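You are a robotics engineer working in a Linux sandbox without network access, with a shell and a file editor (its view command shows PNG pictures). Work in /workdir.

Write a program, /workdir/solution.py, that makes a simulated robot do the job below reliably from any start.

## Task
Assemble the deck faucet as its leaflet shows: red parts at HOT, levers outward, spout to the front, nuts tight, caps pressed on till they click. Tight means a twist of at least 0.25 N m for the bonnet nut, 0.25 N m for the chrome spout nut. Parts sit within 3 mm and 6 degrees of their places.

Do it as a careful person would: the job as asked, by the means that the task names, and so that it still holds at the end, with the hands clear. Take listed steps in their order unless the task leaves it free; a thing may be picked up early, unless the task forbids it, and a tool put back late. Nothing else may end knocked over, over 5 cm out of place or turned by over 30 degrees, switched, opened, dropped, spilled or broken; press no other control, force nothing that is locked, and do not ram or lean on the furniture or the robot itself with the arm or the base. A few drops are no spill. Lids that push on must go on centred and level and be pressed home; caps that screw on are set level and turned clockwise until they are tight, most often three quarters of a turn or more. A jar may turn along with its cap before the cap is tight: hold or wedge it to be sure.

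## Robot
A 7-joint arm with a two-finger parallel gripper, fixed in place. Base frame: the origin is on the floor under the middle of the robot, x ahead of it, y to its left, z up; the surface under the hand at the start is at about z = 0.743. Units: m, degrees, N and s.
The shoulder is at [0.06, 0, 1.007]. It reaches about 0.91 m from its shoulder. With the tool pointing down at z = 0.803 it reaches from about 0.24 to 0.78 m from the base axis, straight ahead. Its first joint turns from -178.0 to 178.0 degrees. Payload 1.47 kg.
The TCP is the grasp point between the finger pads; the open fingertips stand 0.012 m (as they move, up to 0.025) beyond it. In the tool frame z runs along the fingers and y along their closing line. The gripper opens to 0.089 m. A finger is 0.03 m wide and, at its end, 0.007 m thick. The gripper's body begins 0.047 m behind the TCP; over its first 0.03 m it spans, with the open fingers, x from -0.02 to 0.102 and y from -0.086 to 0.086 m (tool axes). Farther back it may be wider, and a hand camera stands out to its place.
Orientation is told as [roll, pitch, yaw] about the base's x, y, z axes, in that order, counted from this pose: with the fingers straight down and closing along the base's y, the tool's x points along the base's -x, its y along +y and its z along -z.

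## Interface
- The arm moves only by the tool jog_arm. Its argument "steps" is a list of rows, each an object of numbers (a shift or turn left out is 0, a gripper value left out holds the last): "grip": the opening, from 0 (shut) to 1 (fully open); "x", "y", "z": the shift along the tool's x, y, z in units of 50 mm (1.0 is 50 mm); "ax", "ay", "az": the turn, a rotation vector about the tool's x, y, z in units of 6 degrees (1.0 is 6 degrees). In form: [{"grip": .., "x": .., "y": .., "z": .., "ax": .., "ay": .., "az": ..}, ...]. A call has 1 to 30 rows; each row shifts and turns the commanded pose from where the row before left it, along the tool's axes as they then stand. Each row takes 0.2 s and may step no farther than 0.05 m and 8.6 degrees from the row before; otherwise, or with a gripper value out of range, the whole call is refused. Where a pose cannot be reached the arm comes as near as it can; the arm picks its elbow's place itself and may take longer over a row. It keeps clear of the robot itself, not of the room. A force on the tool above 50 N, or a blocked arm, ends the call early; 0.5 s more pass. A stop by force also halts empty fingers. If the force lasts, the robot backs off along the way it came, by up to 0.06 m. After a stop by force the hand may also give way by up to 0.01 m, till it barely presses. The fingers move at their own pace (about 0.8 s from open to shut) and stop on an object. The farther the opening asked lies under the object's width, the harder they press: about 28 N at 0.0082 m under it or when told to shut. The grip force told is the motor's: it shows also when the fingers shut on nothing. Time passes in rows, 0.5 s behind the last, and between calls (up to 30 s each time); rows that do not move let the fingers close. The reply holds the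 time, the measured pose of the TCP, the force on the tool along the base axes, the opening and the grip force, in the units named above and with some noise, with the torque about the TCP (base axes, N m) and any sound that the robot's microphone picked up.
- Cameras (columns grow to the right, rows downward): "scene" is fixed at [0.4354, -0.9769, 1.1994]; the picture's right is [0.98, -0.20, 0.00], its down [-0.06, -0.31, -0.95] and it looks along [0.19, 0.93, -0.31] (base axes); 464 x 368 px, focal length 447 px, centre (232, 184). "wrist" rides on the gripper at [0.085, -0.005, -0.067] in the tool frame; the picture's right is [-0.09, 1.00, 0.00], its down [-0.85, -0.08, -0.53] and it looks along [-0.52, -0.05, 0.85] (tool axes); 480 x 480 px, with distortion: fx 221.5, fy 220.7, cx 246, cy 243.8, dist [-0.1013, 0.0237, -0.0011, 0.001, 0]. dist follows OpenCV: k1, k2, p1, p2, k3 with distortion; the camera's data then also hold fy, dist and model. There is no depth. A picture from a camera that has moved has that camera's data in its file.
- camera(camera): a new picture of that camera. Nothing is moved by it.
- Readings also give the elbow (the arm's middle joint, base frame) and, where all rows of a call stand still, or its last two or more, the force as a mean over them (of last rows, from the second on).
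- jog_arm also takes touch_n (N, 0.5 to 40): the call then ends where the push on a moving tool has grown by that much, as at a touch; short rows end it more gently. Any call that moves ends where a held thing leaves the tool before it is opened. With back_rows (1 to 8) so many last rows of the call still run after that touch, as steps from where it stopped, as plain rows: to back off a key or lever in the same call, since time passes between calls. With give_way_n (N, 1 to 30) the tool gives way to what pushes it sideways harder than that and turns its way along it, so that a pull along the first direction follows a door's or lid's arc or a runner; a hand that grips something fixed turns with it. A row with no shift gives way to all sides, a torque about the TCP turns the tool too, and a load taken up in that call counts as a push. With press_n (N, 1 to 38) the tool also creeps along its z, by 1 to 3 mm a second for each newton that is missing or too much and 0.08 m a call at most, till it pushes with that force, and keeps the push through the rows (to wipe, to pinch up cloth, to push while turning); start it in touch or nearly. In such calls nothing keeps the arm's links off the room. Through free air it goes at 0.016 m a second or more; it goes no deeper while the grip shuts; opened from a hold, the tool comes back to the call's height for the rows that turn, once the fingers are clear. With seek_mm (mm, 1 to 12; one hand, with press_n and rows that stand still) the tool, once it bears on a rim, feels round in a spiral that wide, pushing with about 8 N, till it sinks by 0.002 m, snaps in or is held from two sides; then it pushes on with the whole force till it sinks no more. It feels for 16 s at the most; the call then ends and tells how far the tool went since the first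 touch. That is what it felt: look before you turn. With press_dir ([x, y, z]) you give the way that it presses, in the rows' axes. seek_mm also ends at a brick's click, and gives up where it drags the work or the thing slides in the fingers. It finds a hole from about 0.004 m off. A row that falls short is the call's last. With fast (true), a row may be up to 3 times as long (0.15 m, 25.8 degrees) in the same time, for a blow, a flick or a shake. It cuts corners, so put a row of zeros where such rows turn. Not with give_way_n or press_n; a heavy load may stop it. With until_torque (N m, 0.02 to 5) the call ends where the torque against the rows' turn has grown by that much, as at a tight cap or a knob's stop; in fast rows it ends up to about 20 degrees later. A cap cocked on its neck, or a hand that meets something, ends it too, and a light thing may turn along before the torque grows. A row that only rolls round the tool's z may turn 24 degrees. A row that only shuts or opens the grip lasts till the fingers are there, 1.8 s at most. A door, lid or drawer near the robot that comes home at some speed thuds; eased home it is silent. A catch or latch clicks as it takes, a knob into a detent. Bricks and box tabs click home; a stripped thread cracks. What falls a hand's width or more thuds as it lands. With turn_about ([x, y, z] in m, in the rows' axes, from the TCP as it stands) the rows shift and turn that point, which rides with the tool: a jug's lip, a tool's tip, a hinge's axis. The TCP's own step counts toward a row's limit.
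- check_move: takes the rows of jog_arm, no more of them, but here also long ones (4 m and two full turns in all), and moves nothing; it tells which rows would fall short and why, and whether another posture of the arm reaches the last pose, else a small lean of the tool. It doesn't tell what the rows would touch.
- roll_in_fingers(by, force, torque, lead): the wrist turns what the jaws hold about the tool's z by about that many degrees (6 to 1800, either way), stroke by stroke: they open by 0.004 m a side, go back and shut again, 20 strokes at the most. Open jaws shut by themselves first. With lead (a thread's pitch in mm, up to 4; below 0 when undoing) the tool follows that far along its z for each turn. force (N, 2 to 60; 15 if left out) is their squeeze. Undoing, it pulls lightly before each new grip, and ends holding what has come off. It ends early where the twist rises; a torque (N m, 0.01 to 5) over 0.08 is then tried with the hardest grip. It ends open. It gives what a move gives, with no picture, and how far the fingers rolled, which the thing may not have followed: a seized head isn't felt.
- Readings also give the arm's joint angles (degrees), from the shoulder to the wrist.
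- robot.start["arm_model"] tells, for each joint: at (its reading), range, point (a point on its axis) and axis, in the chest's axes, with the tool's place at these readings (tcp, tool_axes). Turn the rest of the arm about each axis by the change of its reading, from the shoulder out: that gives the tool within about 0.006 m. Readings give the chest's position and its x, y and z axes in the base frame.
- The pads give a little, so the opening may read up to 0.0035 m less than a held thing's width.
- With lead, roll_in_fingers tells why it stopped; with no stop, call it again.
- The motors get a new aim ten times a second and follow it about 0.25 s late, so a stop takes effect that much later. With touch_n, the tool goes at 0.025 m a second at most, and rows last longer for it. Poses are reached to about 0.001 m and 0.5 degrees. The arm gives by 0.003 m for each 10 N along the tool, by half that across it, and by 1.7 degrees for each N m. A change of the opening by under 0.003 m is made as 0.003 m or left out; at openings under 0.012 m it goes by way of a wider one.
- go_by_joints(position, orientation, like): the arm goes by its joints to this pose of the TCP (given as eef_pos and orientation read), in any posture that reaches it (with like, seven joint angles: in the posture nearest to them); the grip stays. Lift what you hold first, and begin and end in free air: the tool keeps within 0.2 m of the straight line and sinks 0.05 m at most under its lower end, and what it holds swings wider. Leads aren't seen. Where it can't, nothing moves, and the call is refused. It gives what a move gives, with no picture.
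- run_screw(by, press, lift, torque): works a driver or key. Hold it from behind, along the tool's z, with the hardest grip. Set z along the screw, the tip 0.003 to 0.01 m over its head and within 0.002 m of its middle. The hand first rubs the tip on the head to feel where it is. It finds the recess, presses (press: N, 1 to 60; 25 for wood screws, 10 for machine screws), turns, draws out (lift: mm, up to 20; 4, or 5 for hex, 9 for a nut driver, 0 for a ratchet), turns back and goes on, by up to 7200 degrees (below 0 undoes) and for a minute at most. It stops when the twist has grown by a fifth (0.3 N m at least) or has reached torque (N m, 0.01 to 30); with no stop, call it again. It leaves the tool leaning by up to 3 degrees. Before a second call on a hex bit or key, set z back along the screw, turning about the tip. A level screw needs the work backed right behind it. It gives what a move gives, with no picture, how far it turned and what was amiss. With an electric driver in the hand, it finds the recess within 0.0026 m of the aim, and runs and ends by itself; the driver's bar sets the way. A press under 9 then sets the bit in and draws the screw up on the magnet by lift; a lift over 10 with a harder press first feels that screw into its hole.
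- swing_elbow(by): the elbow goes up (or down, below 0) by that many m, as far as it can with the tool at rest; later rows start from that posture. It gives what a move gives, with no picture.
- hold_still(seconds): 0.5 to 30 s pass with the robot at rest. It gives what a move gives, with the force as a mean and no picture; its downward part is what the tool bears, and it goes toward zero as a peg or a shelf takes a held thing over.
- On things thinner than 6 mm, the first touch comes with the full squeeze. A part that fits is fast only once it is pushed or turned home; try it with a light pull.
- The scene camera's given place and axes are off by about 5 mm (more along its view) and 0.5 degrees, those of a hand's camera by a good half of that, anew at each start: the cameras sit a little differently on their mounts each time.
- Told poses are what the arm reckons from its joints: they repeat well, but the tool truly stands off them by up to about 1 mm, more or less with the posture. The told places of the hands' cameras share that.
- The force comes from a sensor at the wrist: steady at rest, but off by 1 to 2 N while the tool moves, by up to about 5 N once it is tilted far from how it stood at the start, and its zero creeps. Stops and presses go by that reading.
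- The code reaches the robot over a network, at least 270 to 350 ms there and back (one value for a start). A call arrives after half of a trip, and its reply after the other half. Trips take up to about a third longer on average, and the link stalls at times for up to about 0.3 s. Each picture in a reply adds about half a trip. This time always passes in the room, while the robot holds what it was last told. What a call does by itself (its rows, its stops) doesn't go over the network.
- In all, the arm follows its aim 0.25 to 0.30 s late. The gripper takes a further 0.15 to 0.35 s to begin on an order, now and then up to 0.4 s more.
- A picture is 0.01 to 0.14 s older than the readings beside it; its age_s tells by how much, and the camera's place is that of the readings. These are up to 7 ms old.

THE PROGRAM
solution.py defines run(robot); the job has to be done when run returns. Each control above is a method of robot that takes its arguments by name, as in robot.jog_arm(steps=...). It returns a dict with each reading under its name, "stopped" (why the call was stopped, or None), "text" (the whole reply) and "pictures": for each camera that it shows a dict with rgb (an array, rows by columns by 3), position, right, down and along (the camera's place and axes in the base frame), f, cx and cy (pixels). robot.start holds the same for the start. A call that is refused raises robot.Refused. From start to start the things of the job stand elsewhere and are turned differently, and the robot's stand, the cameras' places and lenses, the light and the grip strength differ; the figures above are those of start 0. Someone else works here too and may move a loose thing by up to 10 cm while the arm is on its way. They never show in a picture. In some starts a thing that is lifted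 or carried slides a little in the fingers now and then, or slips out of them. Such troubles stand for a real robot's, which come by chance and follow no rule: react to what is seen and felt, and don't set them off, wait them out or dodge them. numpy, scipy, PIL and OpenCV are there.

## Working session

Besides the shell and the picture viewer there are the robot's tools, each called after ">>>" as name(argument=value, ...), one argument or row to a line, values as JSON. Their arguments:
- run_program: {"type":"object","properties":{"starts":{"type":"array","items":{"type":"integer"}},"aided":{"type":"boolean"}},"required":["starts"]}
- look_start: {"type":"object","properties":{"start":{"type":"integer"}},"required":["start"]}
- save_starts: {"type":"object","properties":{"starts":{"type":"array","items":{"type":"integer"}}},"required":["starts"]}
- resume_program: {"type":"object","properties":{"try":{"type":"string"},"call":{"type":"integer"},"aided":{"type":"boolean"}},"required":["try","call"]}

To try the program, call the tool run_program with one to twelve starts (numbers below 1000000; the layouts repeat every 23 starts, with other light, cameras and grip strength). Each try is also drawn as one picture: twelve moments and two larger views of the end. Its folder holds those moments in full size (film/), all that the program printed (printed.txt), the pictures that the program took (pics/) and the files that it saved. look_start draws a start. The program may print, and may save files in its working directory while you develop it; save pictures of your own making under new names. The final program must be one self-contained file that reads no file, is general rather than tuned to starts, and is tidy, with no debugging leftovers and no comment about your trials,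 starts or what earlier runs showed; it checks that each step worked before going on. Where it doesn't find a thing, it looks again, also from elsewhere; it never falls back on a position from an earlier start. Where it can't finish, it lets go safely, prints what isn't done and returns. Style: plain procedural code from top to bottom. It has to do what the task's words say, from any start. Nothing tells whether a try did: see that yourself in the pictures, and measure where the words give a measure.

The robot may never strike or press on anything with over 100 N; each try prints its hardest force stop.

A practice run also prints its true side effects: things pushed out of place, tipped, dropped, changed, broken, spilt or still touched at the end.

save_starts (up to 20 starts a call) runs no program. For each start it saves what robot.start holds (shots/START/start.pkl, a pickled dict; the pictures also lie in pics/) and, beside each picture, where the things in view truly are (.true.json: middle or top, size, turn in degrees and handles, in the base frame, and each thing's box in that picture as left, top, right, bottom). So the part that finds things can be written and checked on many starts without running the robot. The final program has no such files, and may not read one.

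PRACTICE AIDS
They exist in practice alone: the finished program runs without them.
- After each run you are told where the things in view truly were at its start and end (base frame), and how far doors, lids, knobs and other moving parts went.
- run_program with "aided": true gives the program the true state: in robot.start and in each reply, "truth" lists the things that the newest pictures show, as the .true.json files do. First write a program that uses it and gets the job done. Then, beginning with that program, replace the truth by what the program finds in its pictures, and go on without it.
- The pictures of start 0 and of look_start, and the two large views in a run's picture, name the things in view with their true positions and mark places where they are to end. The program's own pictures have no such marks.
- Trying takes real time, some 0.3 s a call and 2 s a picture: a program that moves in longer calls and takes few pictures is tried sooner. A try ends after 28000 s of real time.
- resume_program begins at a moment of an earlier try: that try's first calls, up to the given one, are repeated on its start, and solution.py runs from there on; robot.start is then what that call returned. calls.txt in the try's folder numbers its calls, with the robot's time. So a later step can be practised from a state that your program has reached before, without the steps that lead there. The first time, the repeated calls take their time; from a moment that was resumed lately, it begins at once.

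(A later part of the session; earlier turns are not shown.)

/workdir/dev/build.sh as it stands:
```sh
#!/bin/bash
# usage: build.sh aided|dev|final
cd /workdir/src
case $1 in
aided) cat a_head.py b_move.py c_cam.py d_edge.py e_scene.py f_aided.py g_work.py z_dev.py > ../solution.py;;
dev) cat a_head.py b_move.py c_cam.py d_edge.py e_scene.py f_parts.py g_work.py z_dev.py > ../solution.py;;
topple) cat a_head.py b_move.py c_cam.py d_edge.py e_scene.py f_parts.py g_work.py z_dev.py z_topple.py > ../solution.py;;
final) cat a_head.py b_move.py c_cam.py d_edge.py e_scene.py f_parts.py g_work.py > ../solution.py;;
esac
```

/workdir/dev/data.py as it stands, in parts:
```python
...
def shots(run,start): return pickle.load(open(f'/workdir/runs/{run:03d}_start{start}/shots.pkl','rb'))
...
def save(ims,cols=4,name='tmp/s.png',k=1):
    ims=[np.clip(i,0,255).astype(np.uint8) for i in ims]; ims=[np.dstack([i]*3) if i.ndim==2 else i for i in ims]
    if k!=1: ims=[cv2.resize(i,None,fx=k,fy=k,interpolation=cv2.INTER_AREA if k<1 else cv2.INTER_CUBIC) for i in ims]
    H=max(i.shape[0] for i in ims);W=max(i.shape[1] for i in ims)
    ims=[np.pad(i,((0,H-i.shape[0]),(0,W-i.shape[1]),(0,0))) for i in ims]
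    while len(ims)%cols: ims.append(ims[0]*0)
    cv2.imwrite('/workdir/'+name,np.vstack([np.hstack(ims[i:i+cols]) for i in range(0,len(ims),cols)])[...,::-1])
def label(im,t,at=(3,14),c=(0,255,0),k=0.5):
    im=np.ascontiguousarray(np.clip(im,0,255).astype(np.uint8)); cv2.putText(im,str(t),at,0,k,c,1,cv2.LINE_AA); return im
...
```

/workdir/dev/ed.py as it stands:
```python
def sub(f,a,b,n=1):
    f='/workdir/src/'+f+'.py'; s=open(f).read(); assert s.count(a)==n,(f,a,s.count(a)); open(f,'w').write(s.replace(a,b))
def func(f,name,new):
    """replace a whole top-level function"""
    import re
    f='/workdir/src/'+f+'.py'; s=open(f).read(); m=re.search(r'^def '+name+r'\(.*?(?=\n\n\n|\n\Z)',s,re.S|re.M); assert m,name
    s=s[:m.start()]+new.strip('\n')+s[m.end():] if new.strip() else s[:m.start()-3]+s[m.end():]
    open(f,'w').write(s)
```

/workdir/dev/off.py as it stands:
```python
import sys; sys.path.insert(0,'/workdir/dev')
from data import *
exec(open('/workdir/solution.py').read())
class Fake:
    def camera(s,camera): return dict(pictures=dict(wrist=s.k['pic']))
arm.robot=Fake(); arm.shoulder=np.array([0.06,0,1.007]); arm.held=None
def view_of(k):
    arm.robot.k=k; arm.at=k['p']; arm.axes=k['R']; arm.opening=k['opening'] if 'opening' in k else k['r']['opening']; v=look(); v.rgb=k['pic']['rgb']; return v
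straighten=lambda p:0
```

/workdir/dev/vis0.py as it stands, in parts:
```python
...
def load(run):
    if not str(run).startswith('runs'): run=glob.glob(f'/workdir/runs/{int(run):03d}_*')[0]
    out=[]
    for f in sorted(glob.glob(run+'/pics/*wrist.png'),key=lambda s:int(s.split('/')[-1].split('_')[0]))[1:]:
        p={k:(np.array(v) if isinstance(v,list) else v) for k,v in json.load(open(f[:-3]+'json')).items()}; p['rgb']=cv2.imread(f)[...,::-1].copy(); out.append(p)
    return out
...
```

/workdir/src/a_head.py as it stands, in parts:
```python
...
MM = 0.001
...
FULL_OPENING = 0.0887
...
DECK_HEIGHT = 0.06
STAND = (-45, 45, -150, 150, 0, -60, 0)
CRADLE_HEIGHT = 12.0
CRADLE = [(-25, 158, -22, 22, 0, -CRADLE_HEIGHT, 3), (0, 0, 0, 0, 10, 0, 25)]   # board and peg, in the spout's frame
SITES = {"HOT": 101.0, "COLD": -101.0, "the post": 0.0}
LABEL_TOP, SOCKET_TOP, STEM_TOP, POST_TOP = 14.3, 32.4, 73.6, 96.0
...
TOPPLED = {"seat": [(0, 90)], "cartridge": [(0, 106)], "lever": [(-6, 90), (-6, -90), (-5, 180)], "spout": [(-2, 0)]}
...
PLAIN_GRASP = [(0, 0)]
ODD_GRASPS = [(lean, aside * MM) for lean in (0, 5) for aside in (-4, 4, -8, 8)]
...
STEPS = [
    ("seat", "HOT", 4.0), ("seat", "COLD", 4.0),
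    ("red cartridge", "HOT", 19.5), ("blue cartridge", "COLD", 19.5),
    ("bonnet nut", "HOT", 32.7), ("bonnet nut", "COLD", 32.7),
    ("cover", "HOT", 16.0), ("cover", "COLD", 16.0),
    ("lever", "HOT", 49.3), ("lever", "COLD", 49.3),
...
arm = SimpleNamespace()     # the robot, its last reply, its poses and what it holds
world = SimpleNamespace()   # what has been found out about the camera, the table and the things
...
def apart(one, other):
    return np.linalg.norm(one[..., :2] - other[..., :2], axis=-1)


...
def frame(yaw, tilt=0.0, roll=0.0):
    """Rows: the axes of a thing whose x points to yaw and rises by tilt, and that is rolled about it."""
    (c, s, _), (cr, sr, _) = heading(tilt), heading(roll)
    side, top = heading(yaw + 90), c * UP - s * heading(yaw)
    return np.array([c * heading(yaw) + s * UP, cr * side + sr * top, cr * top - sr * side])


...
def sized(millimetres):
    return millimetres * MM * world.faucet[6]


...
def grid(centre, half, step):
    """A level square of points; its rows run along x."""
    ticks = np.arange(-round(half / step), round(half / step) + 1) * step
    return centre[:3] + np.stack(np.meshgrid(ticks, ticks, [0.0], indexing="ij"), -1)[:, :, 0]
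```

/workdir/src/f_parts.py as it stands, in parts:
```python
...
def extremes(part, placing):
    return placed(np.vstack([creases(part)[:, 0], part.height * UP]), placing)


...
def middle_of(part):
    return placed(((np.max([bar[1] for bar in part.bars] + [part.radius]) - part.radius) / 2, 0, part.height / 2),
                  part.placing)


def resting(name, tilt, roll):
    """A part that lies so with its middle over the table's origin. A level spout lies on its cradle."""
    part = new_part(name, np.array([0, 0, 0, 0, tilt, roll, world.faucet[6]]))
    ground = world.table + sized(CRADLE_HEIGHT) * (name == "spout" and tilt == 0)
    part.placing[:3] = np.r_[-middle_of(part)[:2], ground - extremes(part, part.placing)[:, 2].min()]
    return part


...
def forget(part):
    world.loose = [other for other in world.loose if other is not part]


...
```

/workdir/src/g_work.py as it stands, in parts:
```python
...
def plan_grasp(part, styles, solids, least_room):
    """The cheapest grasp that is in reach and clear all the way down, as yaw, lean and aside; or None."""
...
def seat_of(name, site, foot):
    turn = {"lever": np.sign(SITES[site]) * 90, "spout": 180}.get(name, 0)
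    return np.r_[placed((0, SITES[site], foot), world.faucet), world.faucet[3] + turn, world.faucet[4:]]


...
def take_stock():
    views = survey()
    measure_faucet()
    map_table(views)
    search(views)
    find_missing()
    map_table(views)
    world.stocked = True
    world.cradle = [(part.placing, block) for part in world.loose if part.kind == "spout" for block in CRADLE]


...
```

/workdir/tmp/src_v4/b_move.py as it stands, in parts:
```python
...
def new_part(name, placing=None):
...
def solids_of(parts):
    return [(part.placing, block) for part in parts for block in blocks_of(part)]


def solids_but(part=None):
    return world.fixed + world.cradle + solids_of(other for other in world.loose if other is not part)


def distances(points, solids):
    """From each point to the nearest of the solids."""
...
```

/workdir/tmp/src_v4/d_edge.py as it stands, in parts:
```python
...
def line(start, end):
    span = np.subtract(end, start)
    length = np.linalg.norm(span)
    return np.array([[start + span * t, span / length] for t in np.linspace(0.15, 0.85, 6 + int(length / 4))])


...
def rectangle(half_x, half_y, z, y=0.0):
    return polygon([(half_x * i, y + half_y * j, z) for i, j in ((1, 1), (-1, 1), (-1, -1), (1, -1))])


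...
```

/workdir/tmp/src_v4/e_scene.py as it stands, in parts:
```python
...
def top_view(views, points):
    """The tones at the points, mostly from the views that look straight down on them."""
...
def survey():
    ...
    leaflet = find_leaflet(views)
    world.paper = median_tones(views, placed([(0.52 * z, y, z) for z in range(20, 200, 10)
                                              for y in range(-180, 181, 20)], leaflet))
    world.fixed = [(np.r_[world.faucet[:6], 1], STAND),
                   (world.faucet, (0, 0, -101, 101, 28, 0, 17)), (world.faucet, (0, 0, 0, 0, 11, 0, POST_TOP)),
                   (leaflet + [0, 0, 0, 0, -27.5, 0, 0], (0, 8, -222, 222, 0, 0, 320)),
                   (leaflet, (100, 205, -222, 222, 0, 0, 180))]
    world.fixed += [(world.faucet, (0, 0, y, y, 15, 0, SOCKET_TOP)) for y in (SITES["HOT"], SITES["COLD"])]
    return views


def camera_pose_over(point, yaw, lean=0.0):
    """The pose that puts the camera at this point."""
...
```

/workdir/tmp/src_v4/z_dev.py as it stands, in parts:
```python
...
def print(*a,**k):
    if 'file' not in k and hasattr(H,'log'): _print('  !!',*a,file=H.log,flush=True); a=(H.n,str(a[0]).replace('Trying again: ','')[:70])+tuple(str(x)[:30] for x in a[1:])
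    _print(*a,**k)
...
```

View /workdir/tmp/s.png

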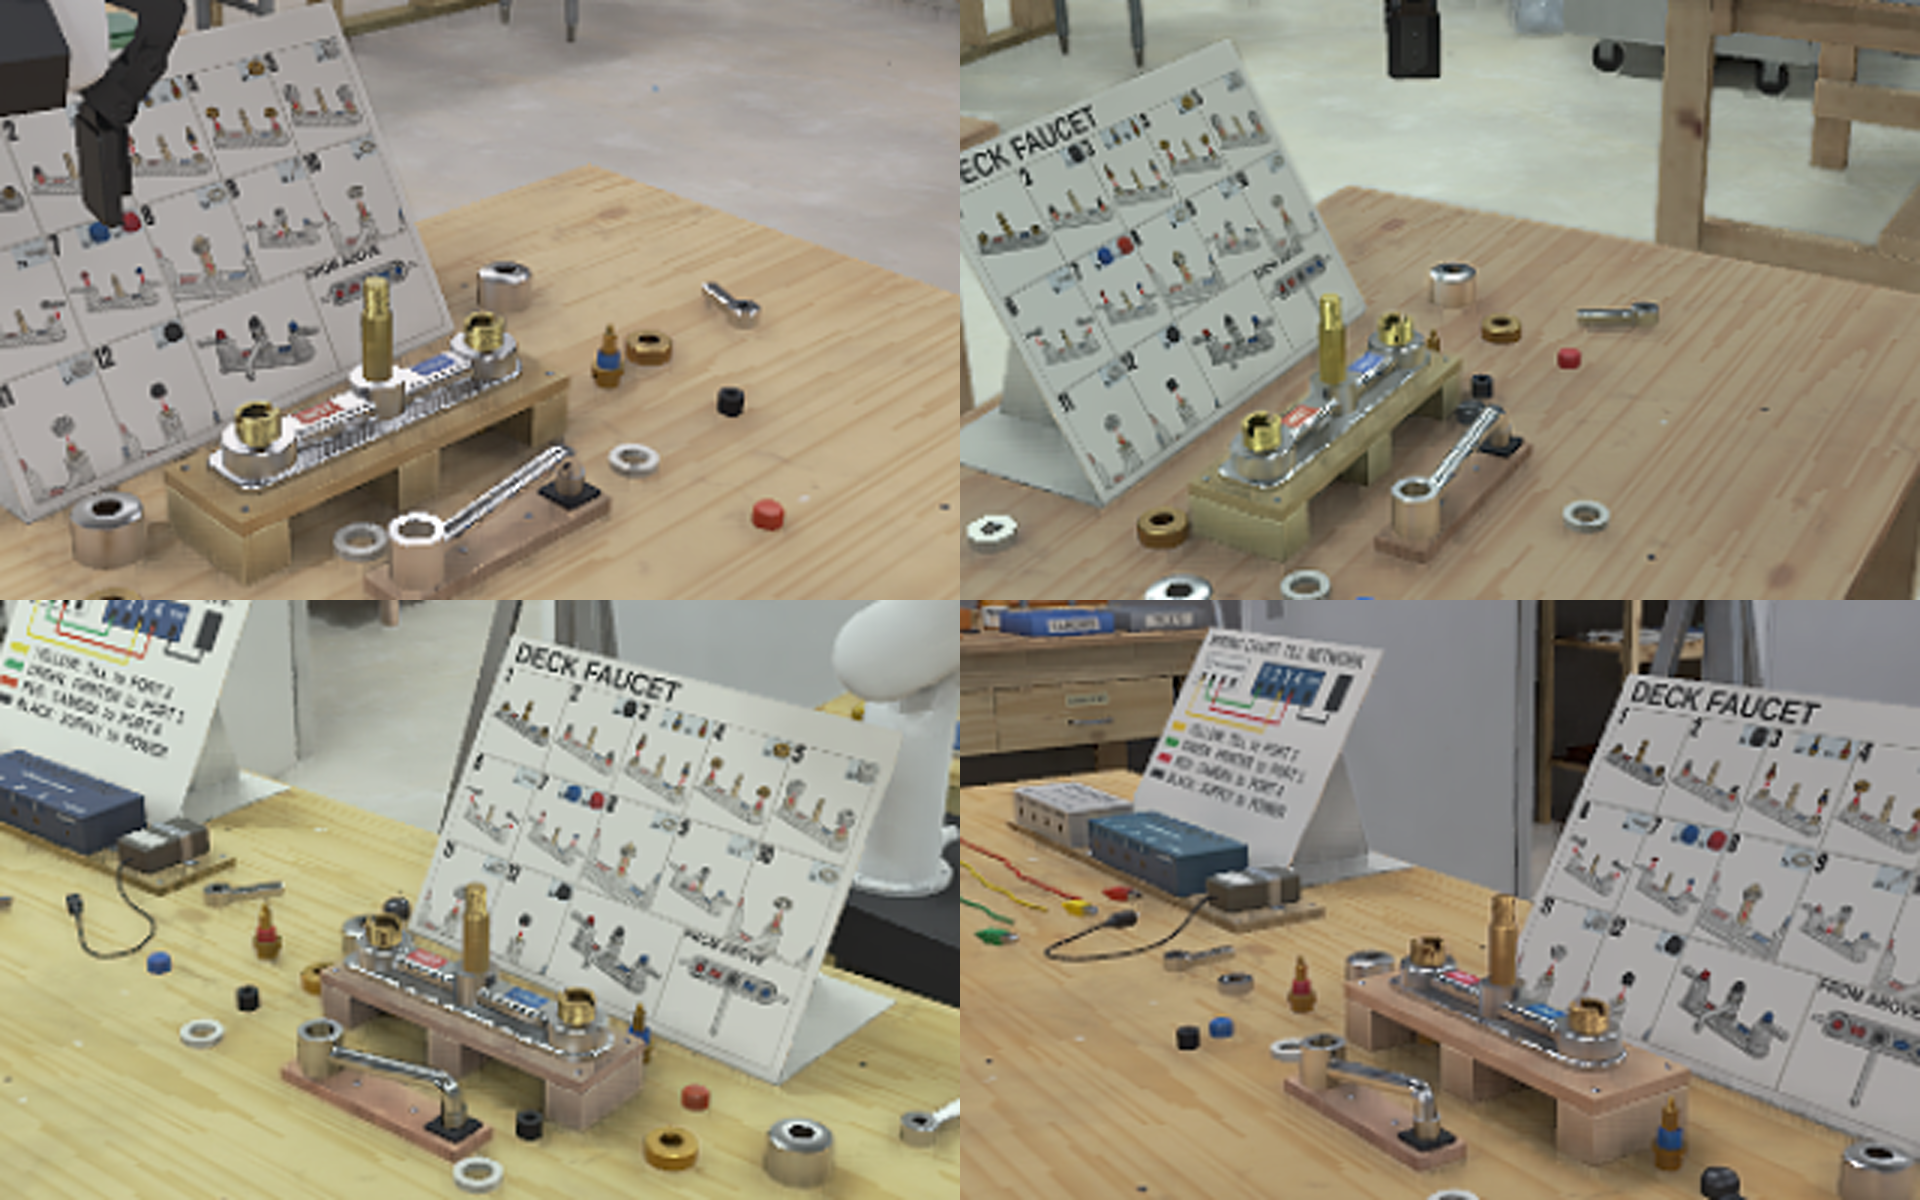

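```bash
cd /workdir && cat > tmp/v.py <<'E'
exec(open('dev/off.py').read())
ims=[]
for a in '31:51 31:60 31:58 30:48 31:55 30:41'.split():
    run,s=map(int,a.split(':')); D=shots(run,s); vars(world).update(D['world']); F=world.faucet
    V=[view_of(k) for k in D['shots'] if 'look_down_on' in k['tag'] and k['part'][0]=='spout' and apart(k['part'][1],F)<0.2][:1]
    for v in V: v.tones=np.float32(v.rgb); v.free[:]=1
    g=grid(np.zeros(3),0.13,0.0005)@frame(F[3])+np.r_[(F[:3]+[-0.1,0,0]@frame(F[3]))[:2],world.table+0.012]
    im=np.ascontiguousarray(top_view(V,g)); px=lambda x,y:(int((y+130)*2),int((x+230)*2))
    for y in range(-120,121,10): cv2.line(im,px(-152,y),px(-148-4*(y%50==0),y),(0,255,0))
    cv2.rectangle(im,px(-140,-95),px(-100,95),(255,0,0))
    ims.append(label(im[120:400],a+' %.2f'%F[6]))
save(ims,3)
E
python tmp/v.py
```

```text
(no output)
```

View /workdir/tmp/s.png

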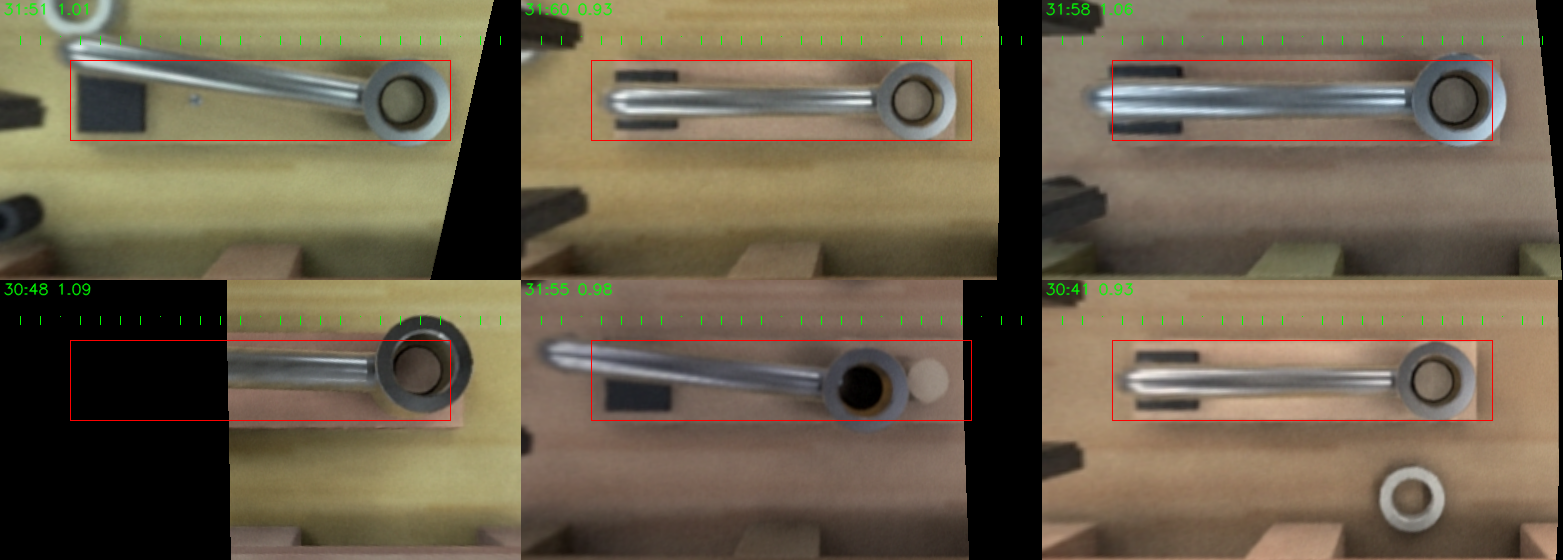

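```bash
cd /workdir && cat > tmp/e.py <<'E'
exec(open('dev/ed.py').read())
sub('a_head','''CRADLE_HEIGHT = 12.0
CRADLE = [(-25, 158, -22, 22, 0, -CRADLE_HEIGHT, 3), (0, 0, 0, 0, 10, 0, 25)]   # board and peg, in the spout's frame
''','''CRADLE_PLACE, CRADLE_HEIGHT = (-0.12, 0.0, -DECK_HEIGHT), 12.0
CRADLE = [(-21, 21, -90, 93, 0, 0, CRADLE_HEIGHT + 2), (0, 0, 70, 70, 10, 0, 37)]   # the spout's board and peg
''')
sub('g_work','''    world.cradle = [(part.placing, block) for part in world.loose if part.kind == "spout" for block in CRADLE]
''','')
sub('e_scene','''    return views


def camera_pose_over''','''    cradle = np.r_[world.faucet[:3] + CRADLE_PLACE @ frame(world.faucet[3]), world.faucet[3:]]
    world.cradle = [(cradle, block) for block in CRADLE]
    return views


def camera_pose_over''')
E
python tmp/e.py; dev/build.sh dev; cat > dev/mc2.py <<'E'
import os; os.environ['OMP_NUM_THREADS']=os.environ['OPENBLAS_NUM_THREADS']='1'
exec(open('dev/off.py').read())
import multiprocessing as mp,collections
L=pickle.load(open('tmp/lay.pkl','rb'))
def setup(s,i):
    W,A,P=L[s]; vars(world).update(W); arm.shoulder=A['shoulder']; arm.camera=A['camera']; world.bad_grasps=[]; rng=np.random.default_rng([s,i]); F=world.faucet
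    world.loose=[new_part(n,p.copy()) for n,p in P]; cr=np.r_[F[:3]+CRADLE_PLACE@frame(F[3]),F[3:]]; world.cradle=[(cr,b) for b in CRADLE]
    step=rng.choice([k for k in range(17) if k!=13]); early=rng.random()<0.3; world.fixed=list(world.fixed)
    for k in range(step+1):
        seat=seat_of(*STEPS[k]); p=min((p for p in world.loose if p.name==STEPS[k][0]),key=lambda p:apart(p.placing,seat))
        if k==step or not early: forget(p)
        if k<step and not early: world.fixed+=solids_of([new_part(p.name,seat)])
    while True:
        t=max(0,rng.uniform(-.3,1)); at=p.placing[:3]*(1-t)+seat[:3]*t+np.r_[rng.normal(0,0.045,2),0]
        post=(0,0)
        if p.kind in TOPPLED and rng.random()<(0.8 if p.kind=='cartridge' else 0.35): post=TOPPLED[p.kind][-1 if rng.random()<0.7 else 0]
        r=resting(p.name,*post).placing; yaw=rng.uniform(0,360); q=new_part(p.name,np.r_[at*[1,1,0]+r[:3]@frame(yaw),yaw,r[4:]])
        if distances(extremes(q,q.placing),solids_but()+[(world.fixed[4][0],(0,205,-222,222,0,0,50))]).min()>0.0005: break
    world.loose.append(q); return q
def can(p,S,odd): return plan_grasp(p,PLAIN_GRASP,S,0.004) or plan_grasp(p,PLAIN_GRASP+odd,S,-0.002)
O0=opening_for; Y0=grasp_yaws
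def one(a):
    global opening_for,grasp_yaws
    opening_for,grasp_yaws=O0,Y0; p=setup(*a); S=solids_but(p); F=world.faucet
    info='%s %s r%d %s gap%.0f R%.2f'%(a,p.name,p.placing[5],(frame(F[3])@(middle_of(p)-F[:3])*1000)[:2].round(),1000*distances(extremes(p,p.placing),S).min(),apart(p.placing,arm.shoulder))
    if can(p,S,ODD_GRASPS): return 'v0',info
    odd=ODD_GRASPS+[(l,a*MM) for l in (0,5) for a in (-12,12,-16,16)]
    if can(p,S,odd): return 'aside',info
    opening_for=lambda p:min(sized(p.width)+0.007,FULL_OPENING)
    if can(p,S,odd): return 'narrow',info
    if p.toppled or p.kind=='cartridge':
        grasp_yaws=lambda p,l:[(y+d,c) for y,c in Y0(p,l) for d in (0,-12,12,-24,24)] if len(Y0(p,l))<5 else Y0(p,l)
        if can(p,S,odd): return 'skew',info
    if can(p,world.fixed+world.cradle+solids_of([q for q in world.loose if q.kind=='spout']),odd): return 'blockers',info
    return 'no',info
if __name__=='__main__':
    R=mp.Pool(2).map(one,[(s,i) for s in sorted({s%23:s for s in L}.values()) for i in range(20)],4)
    print(collections.Counter(r[0] for r in R))
    for r in sorted(R):
        if r[0]!='v0': print(*r)
E
time python dev/mc2.py
```

```text
Counter({'v0': 444, 'skew': 9, 'no': 3, 'aside': 3, 'narrow': 1})
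aside (32, 9) blue button r90 [64.  8.] gap8 R0.66
aside (33, 17) seat r90 [ 40. 294.] gap10 R0.67
aside (48, 12) cap r90 [61. 17.] gap4 R0.54
narrow (38, 12) blue button r0 [ -1. 175.] gap5 R0.62
no (0, 6) cover r180 [ 183. -316.] gap47 R0.89
no (36, 11) red cartridge r106 [-57.  95.] gap1 R0.51
no (44, 14) lever r180 [ 135. -325.] gap61 R0.83
skew (1, 4) lever r180 [  12. -197.] gap8 R0.67
skew (30, 8) cap r90 [ -65. -149.] gap7 R0.57
skew (31, 19) seat r90 [ 32. 180.] gap19 R0.64
skew (33, 1) blue cartridge r106 [ 98. 410.] gap55 R0.76
skew (34, 10) red cartridge r106 [73. 38.] gap3 R0.68
skew (35, 17) blue button r90 [ 65. -63.] gap7 R0.70
skew (38, 6) cap r90 [156. 188.] gap67 R0.78
skew (38, 9) red cartridge r106 [ 73. 138.] gap16 R0.68
skew (44, 19) seat r90 [-156.   75.] gap2 R0.45
real	2m23.091s
user	4m41.:00s
sys	0m0.103s
```

```bash
cd /workdir; wc -l src/*; cat dev/build.sh; cat src/a_head.py
```

```text
  163 src/a_head.py
  239 src/b_move.py
  120 src/c_cam.py
   64 src/d_edge.py
  120 src/e_scene.py
   34 src/f_aided.py
  262 src/f_parts.py
  428 src/g_work.py
   56 src/z_dev.py
   22 src/z_topple.py
 1508 total
#!/bin/bash
# usage: build.sh aided|dev|final
cd /workdir/src
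case $1 in
aided) cat a_head.py b_move.py c_cam.py d_edge.py e_scene.py f_aided.py g_work.py z_dev.py > ../solution.py;;
dev) cat a_head.py b_move.py c_cam.py d_edge.py e_scene.py f_parts.py g_work.py z_dev.py > ../solution.py;;
topple) cat a_head.py b_move.py c_cam.py d_edge.py e_scene.py f_parts.py g_work.py z_dev.py z_topple.py > ../solution.py;;
final) cat a_head.py b_move.py c_cam.py d_edge.py e_scene.py f_parts.py g_work.py > ../solution.py;;
esac
"""Assemble the deck faucet with the hand camera and the sense of touch.

Places are in m and angles in degrees. The shapes of things are in mm at size 1;
the size of the set is measured on the faucet.
"""
from types import SimpleNamespace

import cv2
import numpy as np
from scipy.spatial.transform import Rotation

MM = 0.001
UP = np.array([0.0, 0.0, 1.0])
FULL_OPENING = 0.0887
STILL = {"x": 0.0}
READING_ZERO = np.diag([-1.0, 1.0, -1.0])
TABLE_ROUGHLY = 0.743

# The faucet's frame: x to its back, y to HOT, z up from the deck that it is mounted on.
DECK_HEIGHT = 0.06
STAND = (-45, 45, -150, 150, 0, -60, 0)
CRADLE_PLACE, CRADLE_HEIGHT = (-0.12, 0.0, -DECK_HEIGHT), 12.0
CRADLE = [(-21, 21, -90, 93, 0, 0, CRADLE_HEIGHT + 2), (0, 0, 70, 70, 10, 0, 37)]   # the spout's board and peg
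SITES = {"HOT": 101.0, "COLD": -101.0, "the post": 0.0}
LABEL_TOP, SOCKET_TOP, STEM_TOP, POST_TOP = 14.3, 32.4, 73.6, 96.0

# Each kind of part: material, the width that is gripped, the fingertips' height over its foot,
# and the corners of its section as radius and height.
SHAPES = {
    "seat": ("black", 20.0, 8.5, [(4.7, 0), (10, 0), (10, 16), (4.7, 16)]),
    "cartridge": ("brass", 9.0, 33.0, [(0, 0), (10, 0), (10, 15.5), (13, 15.5), (13, 20), (8.7, 20), (8.7, 31),
                                       (3, 31), (3, 53.4), (0, 53.4)]),
    "bonnet nut": ("brass", 39.7, 3.0, [(15.3, 0), (19.6, 0), (19.6, 14.9), (9.4, 14.9), (9.4, 11.5), (15.3, 11.5)]),
    "cover": ("chrome", 48.6, 10.0, [(20.8, 0), (24.3, 0), (22.9, 29), (9.7, 31.9), (9.7, 28.5), (20, 27)]),
    "lever": ("chrome", 26.6, 3.0, [(0, 0), (13.3, 0), (13.3, 16), (0, 16)]),
    "button": (None, 21.9, 2.5, [(3.6, 0), (11, 0), (10.7, 11), (0, 12.6), (0, 8), (3.6, 8)]),
    "ring": ("white", 35.8, 1.8, [(11, 0), (17.9, 0), (17.9, 7.9), (11, 7.9)]),
    "spout": ("chrome", 16.0, 10.0, [(11.2, 0), (17.9, 0), (17.9, 33), (11.2, 33)]),
    "spout nut": ("chrome", 35.8, 2.5, [(9.1, 0), (17.2, 0), (17.2, 12), (9.1, 12)]),
    "cap": ("black", 26.7, 2.0, [(10, 0), (13.4, 0), (13.2, 11.5), (0, 15.9), (0, 11), (10, 10)]),
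}
# What is not round: x from and to, half width at these, z from and to, rise along x, and whether it is solid.
BARS = {
    "cartridge": [(-4.5, 4.5, 4.5, 4.5, 31, 46.8, 0, True)],
    "lever": [(12, 65, 5, 7, 0, 10, 0, True), (-4.8, 4.8, 4.8, 4.8, 0, 16, 0, False)],
    "spout": [(16, 145, 7.5, 7.5, 15, 23, 19, True)],
}
COLLAR = (20, 31)   # the coloured stretch of a cartridge
LUGS = 6.0   # how far a cartridge stays out while its lugs miss their slots
# How a part can lie when it has toppled: tilt and roll.
TOPPLED = {"seat": [(0, 90)], "cartridge": [(0, 106)], "lever": [(-6, 90), (-6, -90), (-5, 180)], "spout": [(-2, 0)]}
TOPPLED.update({kind: [(0, 90), (0, 180)] for kind in ("bonnet nut", "cover", "button", "cap")})
# A toppled part is gripped along its x, at its middle unless told here: the point and the width.
TOPPLED_GRIPS = {"cartridge": ((0, 0, 16), 26.0), "lever": ((26, 0, 6), 78.9)}
# Logarithms of brightness, redness and yellowness, against the leaflet's paper.
TONES = {"black": (-0.85, -0.03, -0.08), "brass": (-0.38, 0.13, 0.53), "chrome": (-0.33, -0.02, -0.04),
         "white": (0.19, -0.02, -0.02), "red button": (-0.64, 0.79, 0.44), "blue button": (-0.47, -0.4, -0.67),
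         "red cartridge": (-0.72, 0.7, 0.42), "blue cartridge": (-0.68, -0.38, -0.7)}
TONE_WEIGHTS = (0.4, 1.2, 1.0)
SPOUT_GRIP = 40.0   # from the hub along the tube, near the centre of mass
# How far the hand leans and stands aside. A part that needs an odd grasp is first moved to a better place.
PLAIN_GRASP = [(0, 0)]
ODD_GRASPS = [(lean, aside * MM) for lean in (0, 5) for aside in (-4, 4, -8, 8)]
ODD_GRASPS += [(lean, 0) for lean in (*range(10, 66, 5), -10, -20)]
SWING = (58, -37)   # the leans between which the hand can swing close over the table

# The leaflet's steps: part, site, and the height of the part's foot when it has been set on.
STEPS = [
    ("seat", "HOT", 4.0), ("seat", "COLD", 4.0),
    ("red cartridge", "HOT", 19.5), ("blue cartridge", "COLD", 19.5),
    ("bonnet nut", "HOT", 32.7), ("bonnet nut", "COLD", 32.7),
    ("cover", "HOT", 16.0), ("cover", "COLD", 16.0),
    ("lever", "HOT", 49.3), ("lever", "COLD", 49.3),
    ("red button", "HOT", 66.8), ("blue button", "COLD", 66.8),
    ("ring", "the post", 24.0), ("spout", "the post", 32.0), ("ring", "the post", 65.3),
    ("spout nut", "the post", 84.0), ("cap", "the post", 87.0),
]
THREADS = {"bonnet nut": (1.4, 5.0), "spout nut": (1.55, 11.0)}   # pitch and travel
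TIGHT = 0.38   # N m
HOME = 4.2 * MM   # a part that catches on its way stays more than this too high

arm = SimpleNamespace()     # the robot, its last reply, its poses and what it holds
world = SimpleNamespace()   # what has been found out about the camera, the table and the things


class Failed(Exception):
    """Something did not work, and may be tried again."""


class Stuck(Exception):
    """The job cannot be finished."""


# ---------------------------------------------------------------- geometry
# A pose of the tool is x, y, z, yaw and lean. A placing of a thing is x, y, z, yaw, tilt, roll and size.

def heading(angle):
    angle = np.radians(angle)
    return np.stack([np.cos(angle), np.sin(angle), 0 * angle], -1)


def bearing(vector):
    return np.degrees(np.arctan2(vector[1], vector[0]))


def wrap(angle, period=360):
    return (angle + period / 2) % period - period / 2


def apart(one, other):
    return np.linalg.norm(one[..., :2] - other[..., :2], axis=-1)


def azimuth(point):
    return bearing(point[:2] - arm.shoulder[:2])


def polar(angle, distance, z):
    return np.r_[(arm.shoulder + distance * heading(angle))[:2], z]


def frame(yaw, tilt=0.0, roll=0.0):
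    """Rows: the axes of a thing whose x points to yaw and rises by tilt, and that is rolled about it."""
    (c, s, _), (cr, sr, _) = heading(tilt), heading(roll)
    side, top = heading(yaw + 90), c * UP - s * heading(yaw)
    return np.array([c * heading(yaw) + s * UP, cr * side + sr * top, cr * top - sr * side])


def tool_axes(pose):
    """Columns: the tool's axes. The camera is on the side of yaw, and the fingers lean out to that side."""
    return frame(pose[3], pose[4]).T * [1, -1, -1]


def make_pose(place, yaw, lean=0.0):
    """Yaw is counted from straight outward, the middle of the last joint's range."""
    return np.r_[place[:3], azimuth(place) + wrap(yaw - azimuth(place)), lean]


def raised(pose, height):
    return np.r_[pose[:2], pose[2] + height, pose[3:]]


def placed(points, placing):
    return placing[:3] + np.asarray(points) @ frame(*placing[3:6]) * placing[6] * MM


def unplaced(points, placing):
    return (points - placing[:3]) @ frame(*placing[3:6]).T / (placing[6] * MM)


def sized(millimetres):
    return millimetres * MM * world.faucet[6]


def fingertip(opening):
    """How far the fingertips stand beyond the TCP."""
    return np.sqrt(0.055 ** 2 - (opening / 2 - 0.009) ** 2) - 0.0299


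def grid(centre, half, step):
    """A level square of points; its rows run along x."""
    ticks = np.arange(-round(half / step), round(half / step) + 1) * step
    return centre[:3] + np.stack(np.meshgrid(ticks, ticks, [0.0], indexing="ij"), -1)[:, :, 0]
```

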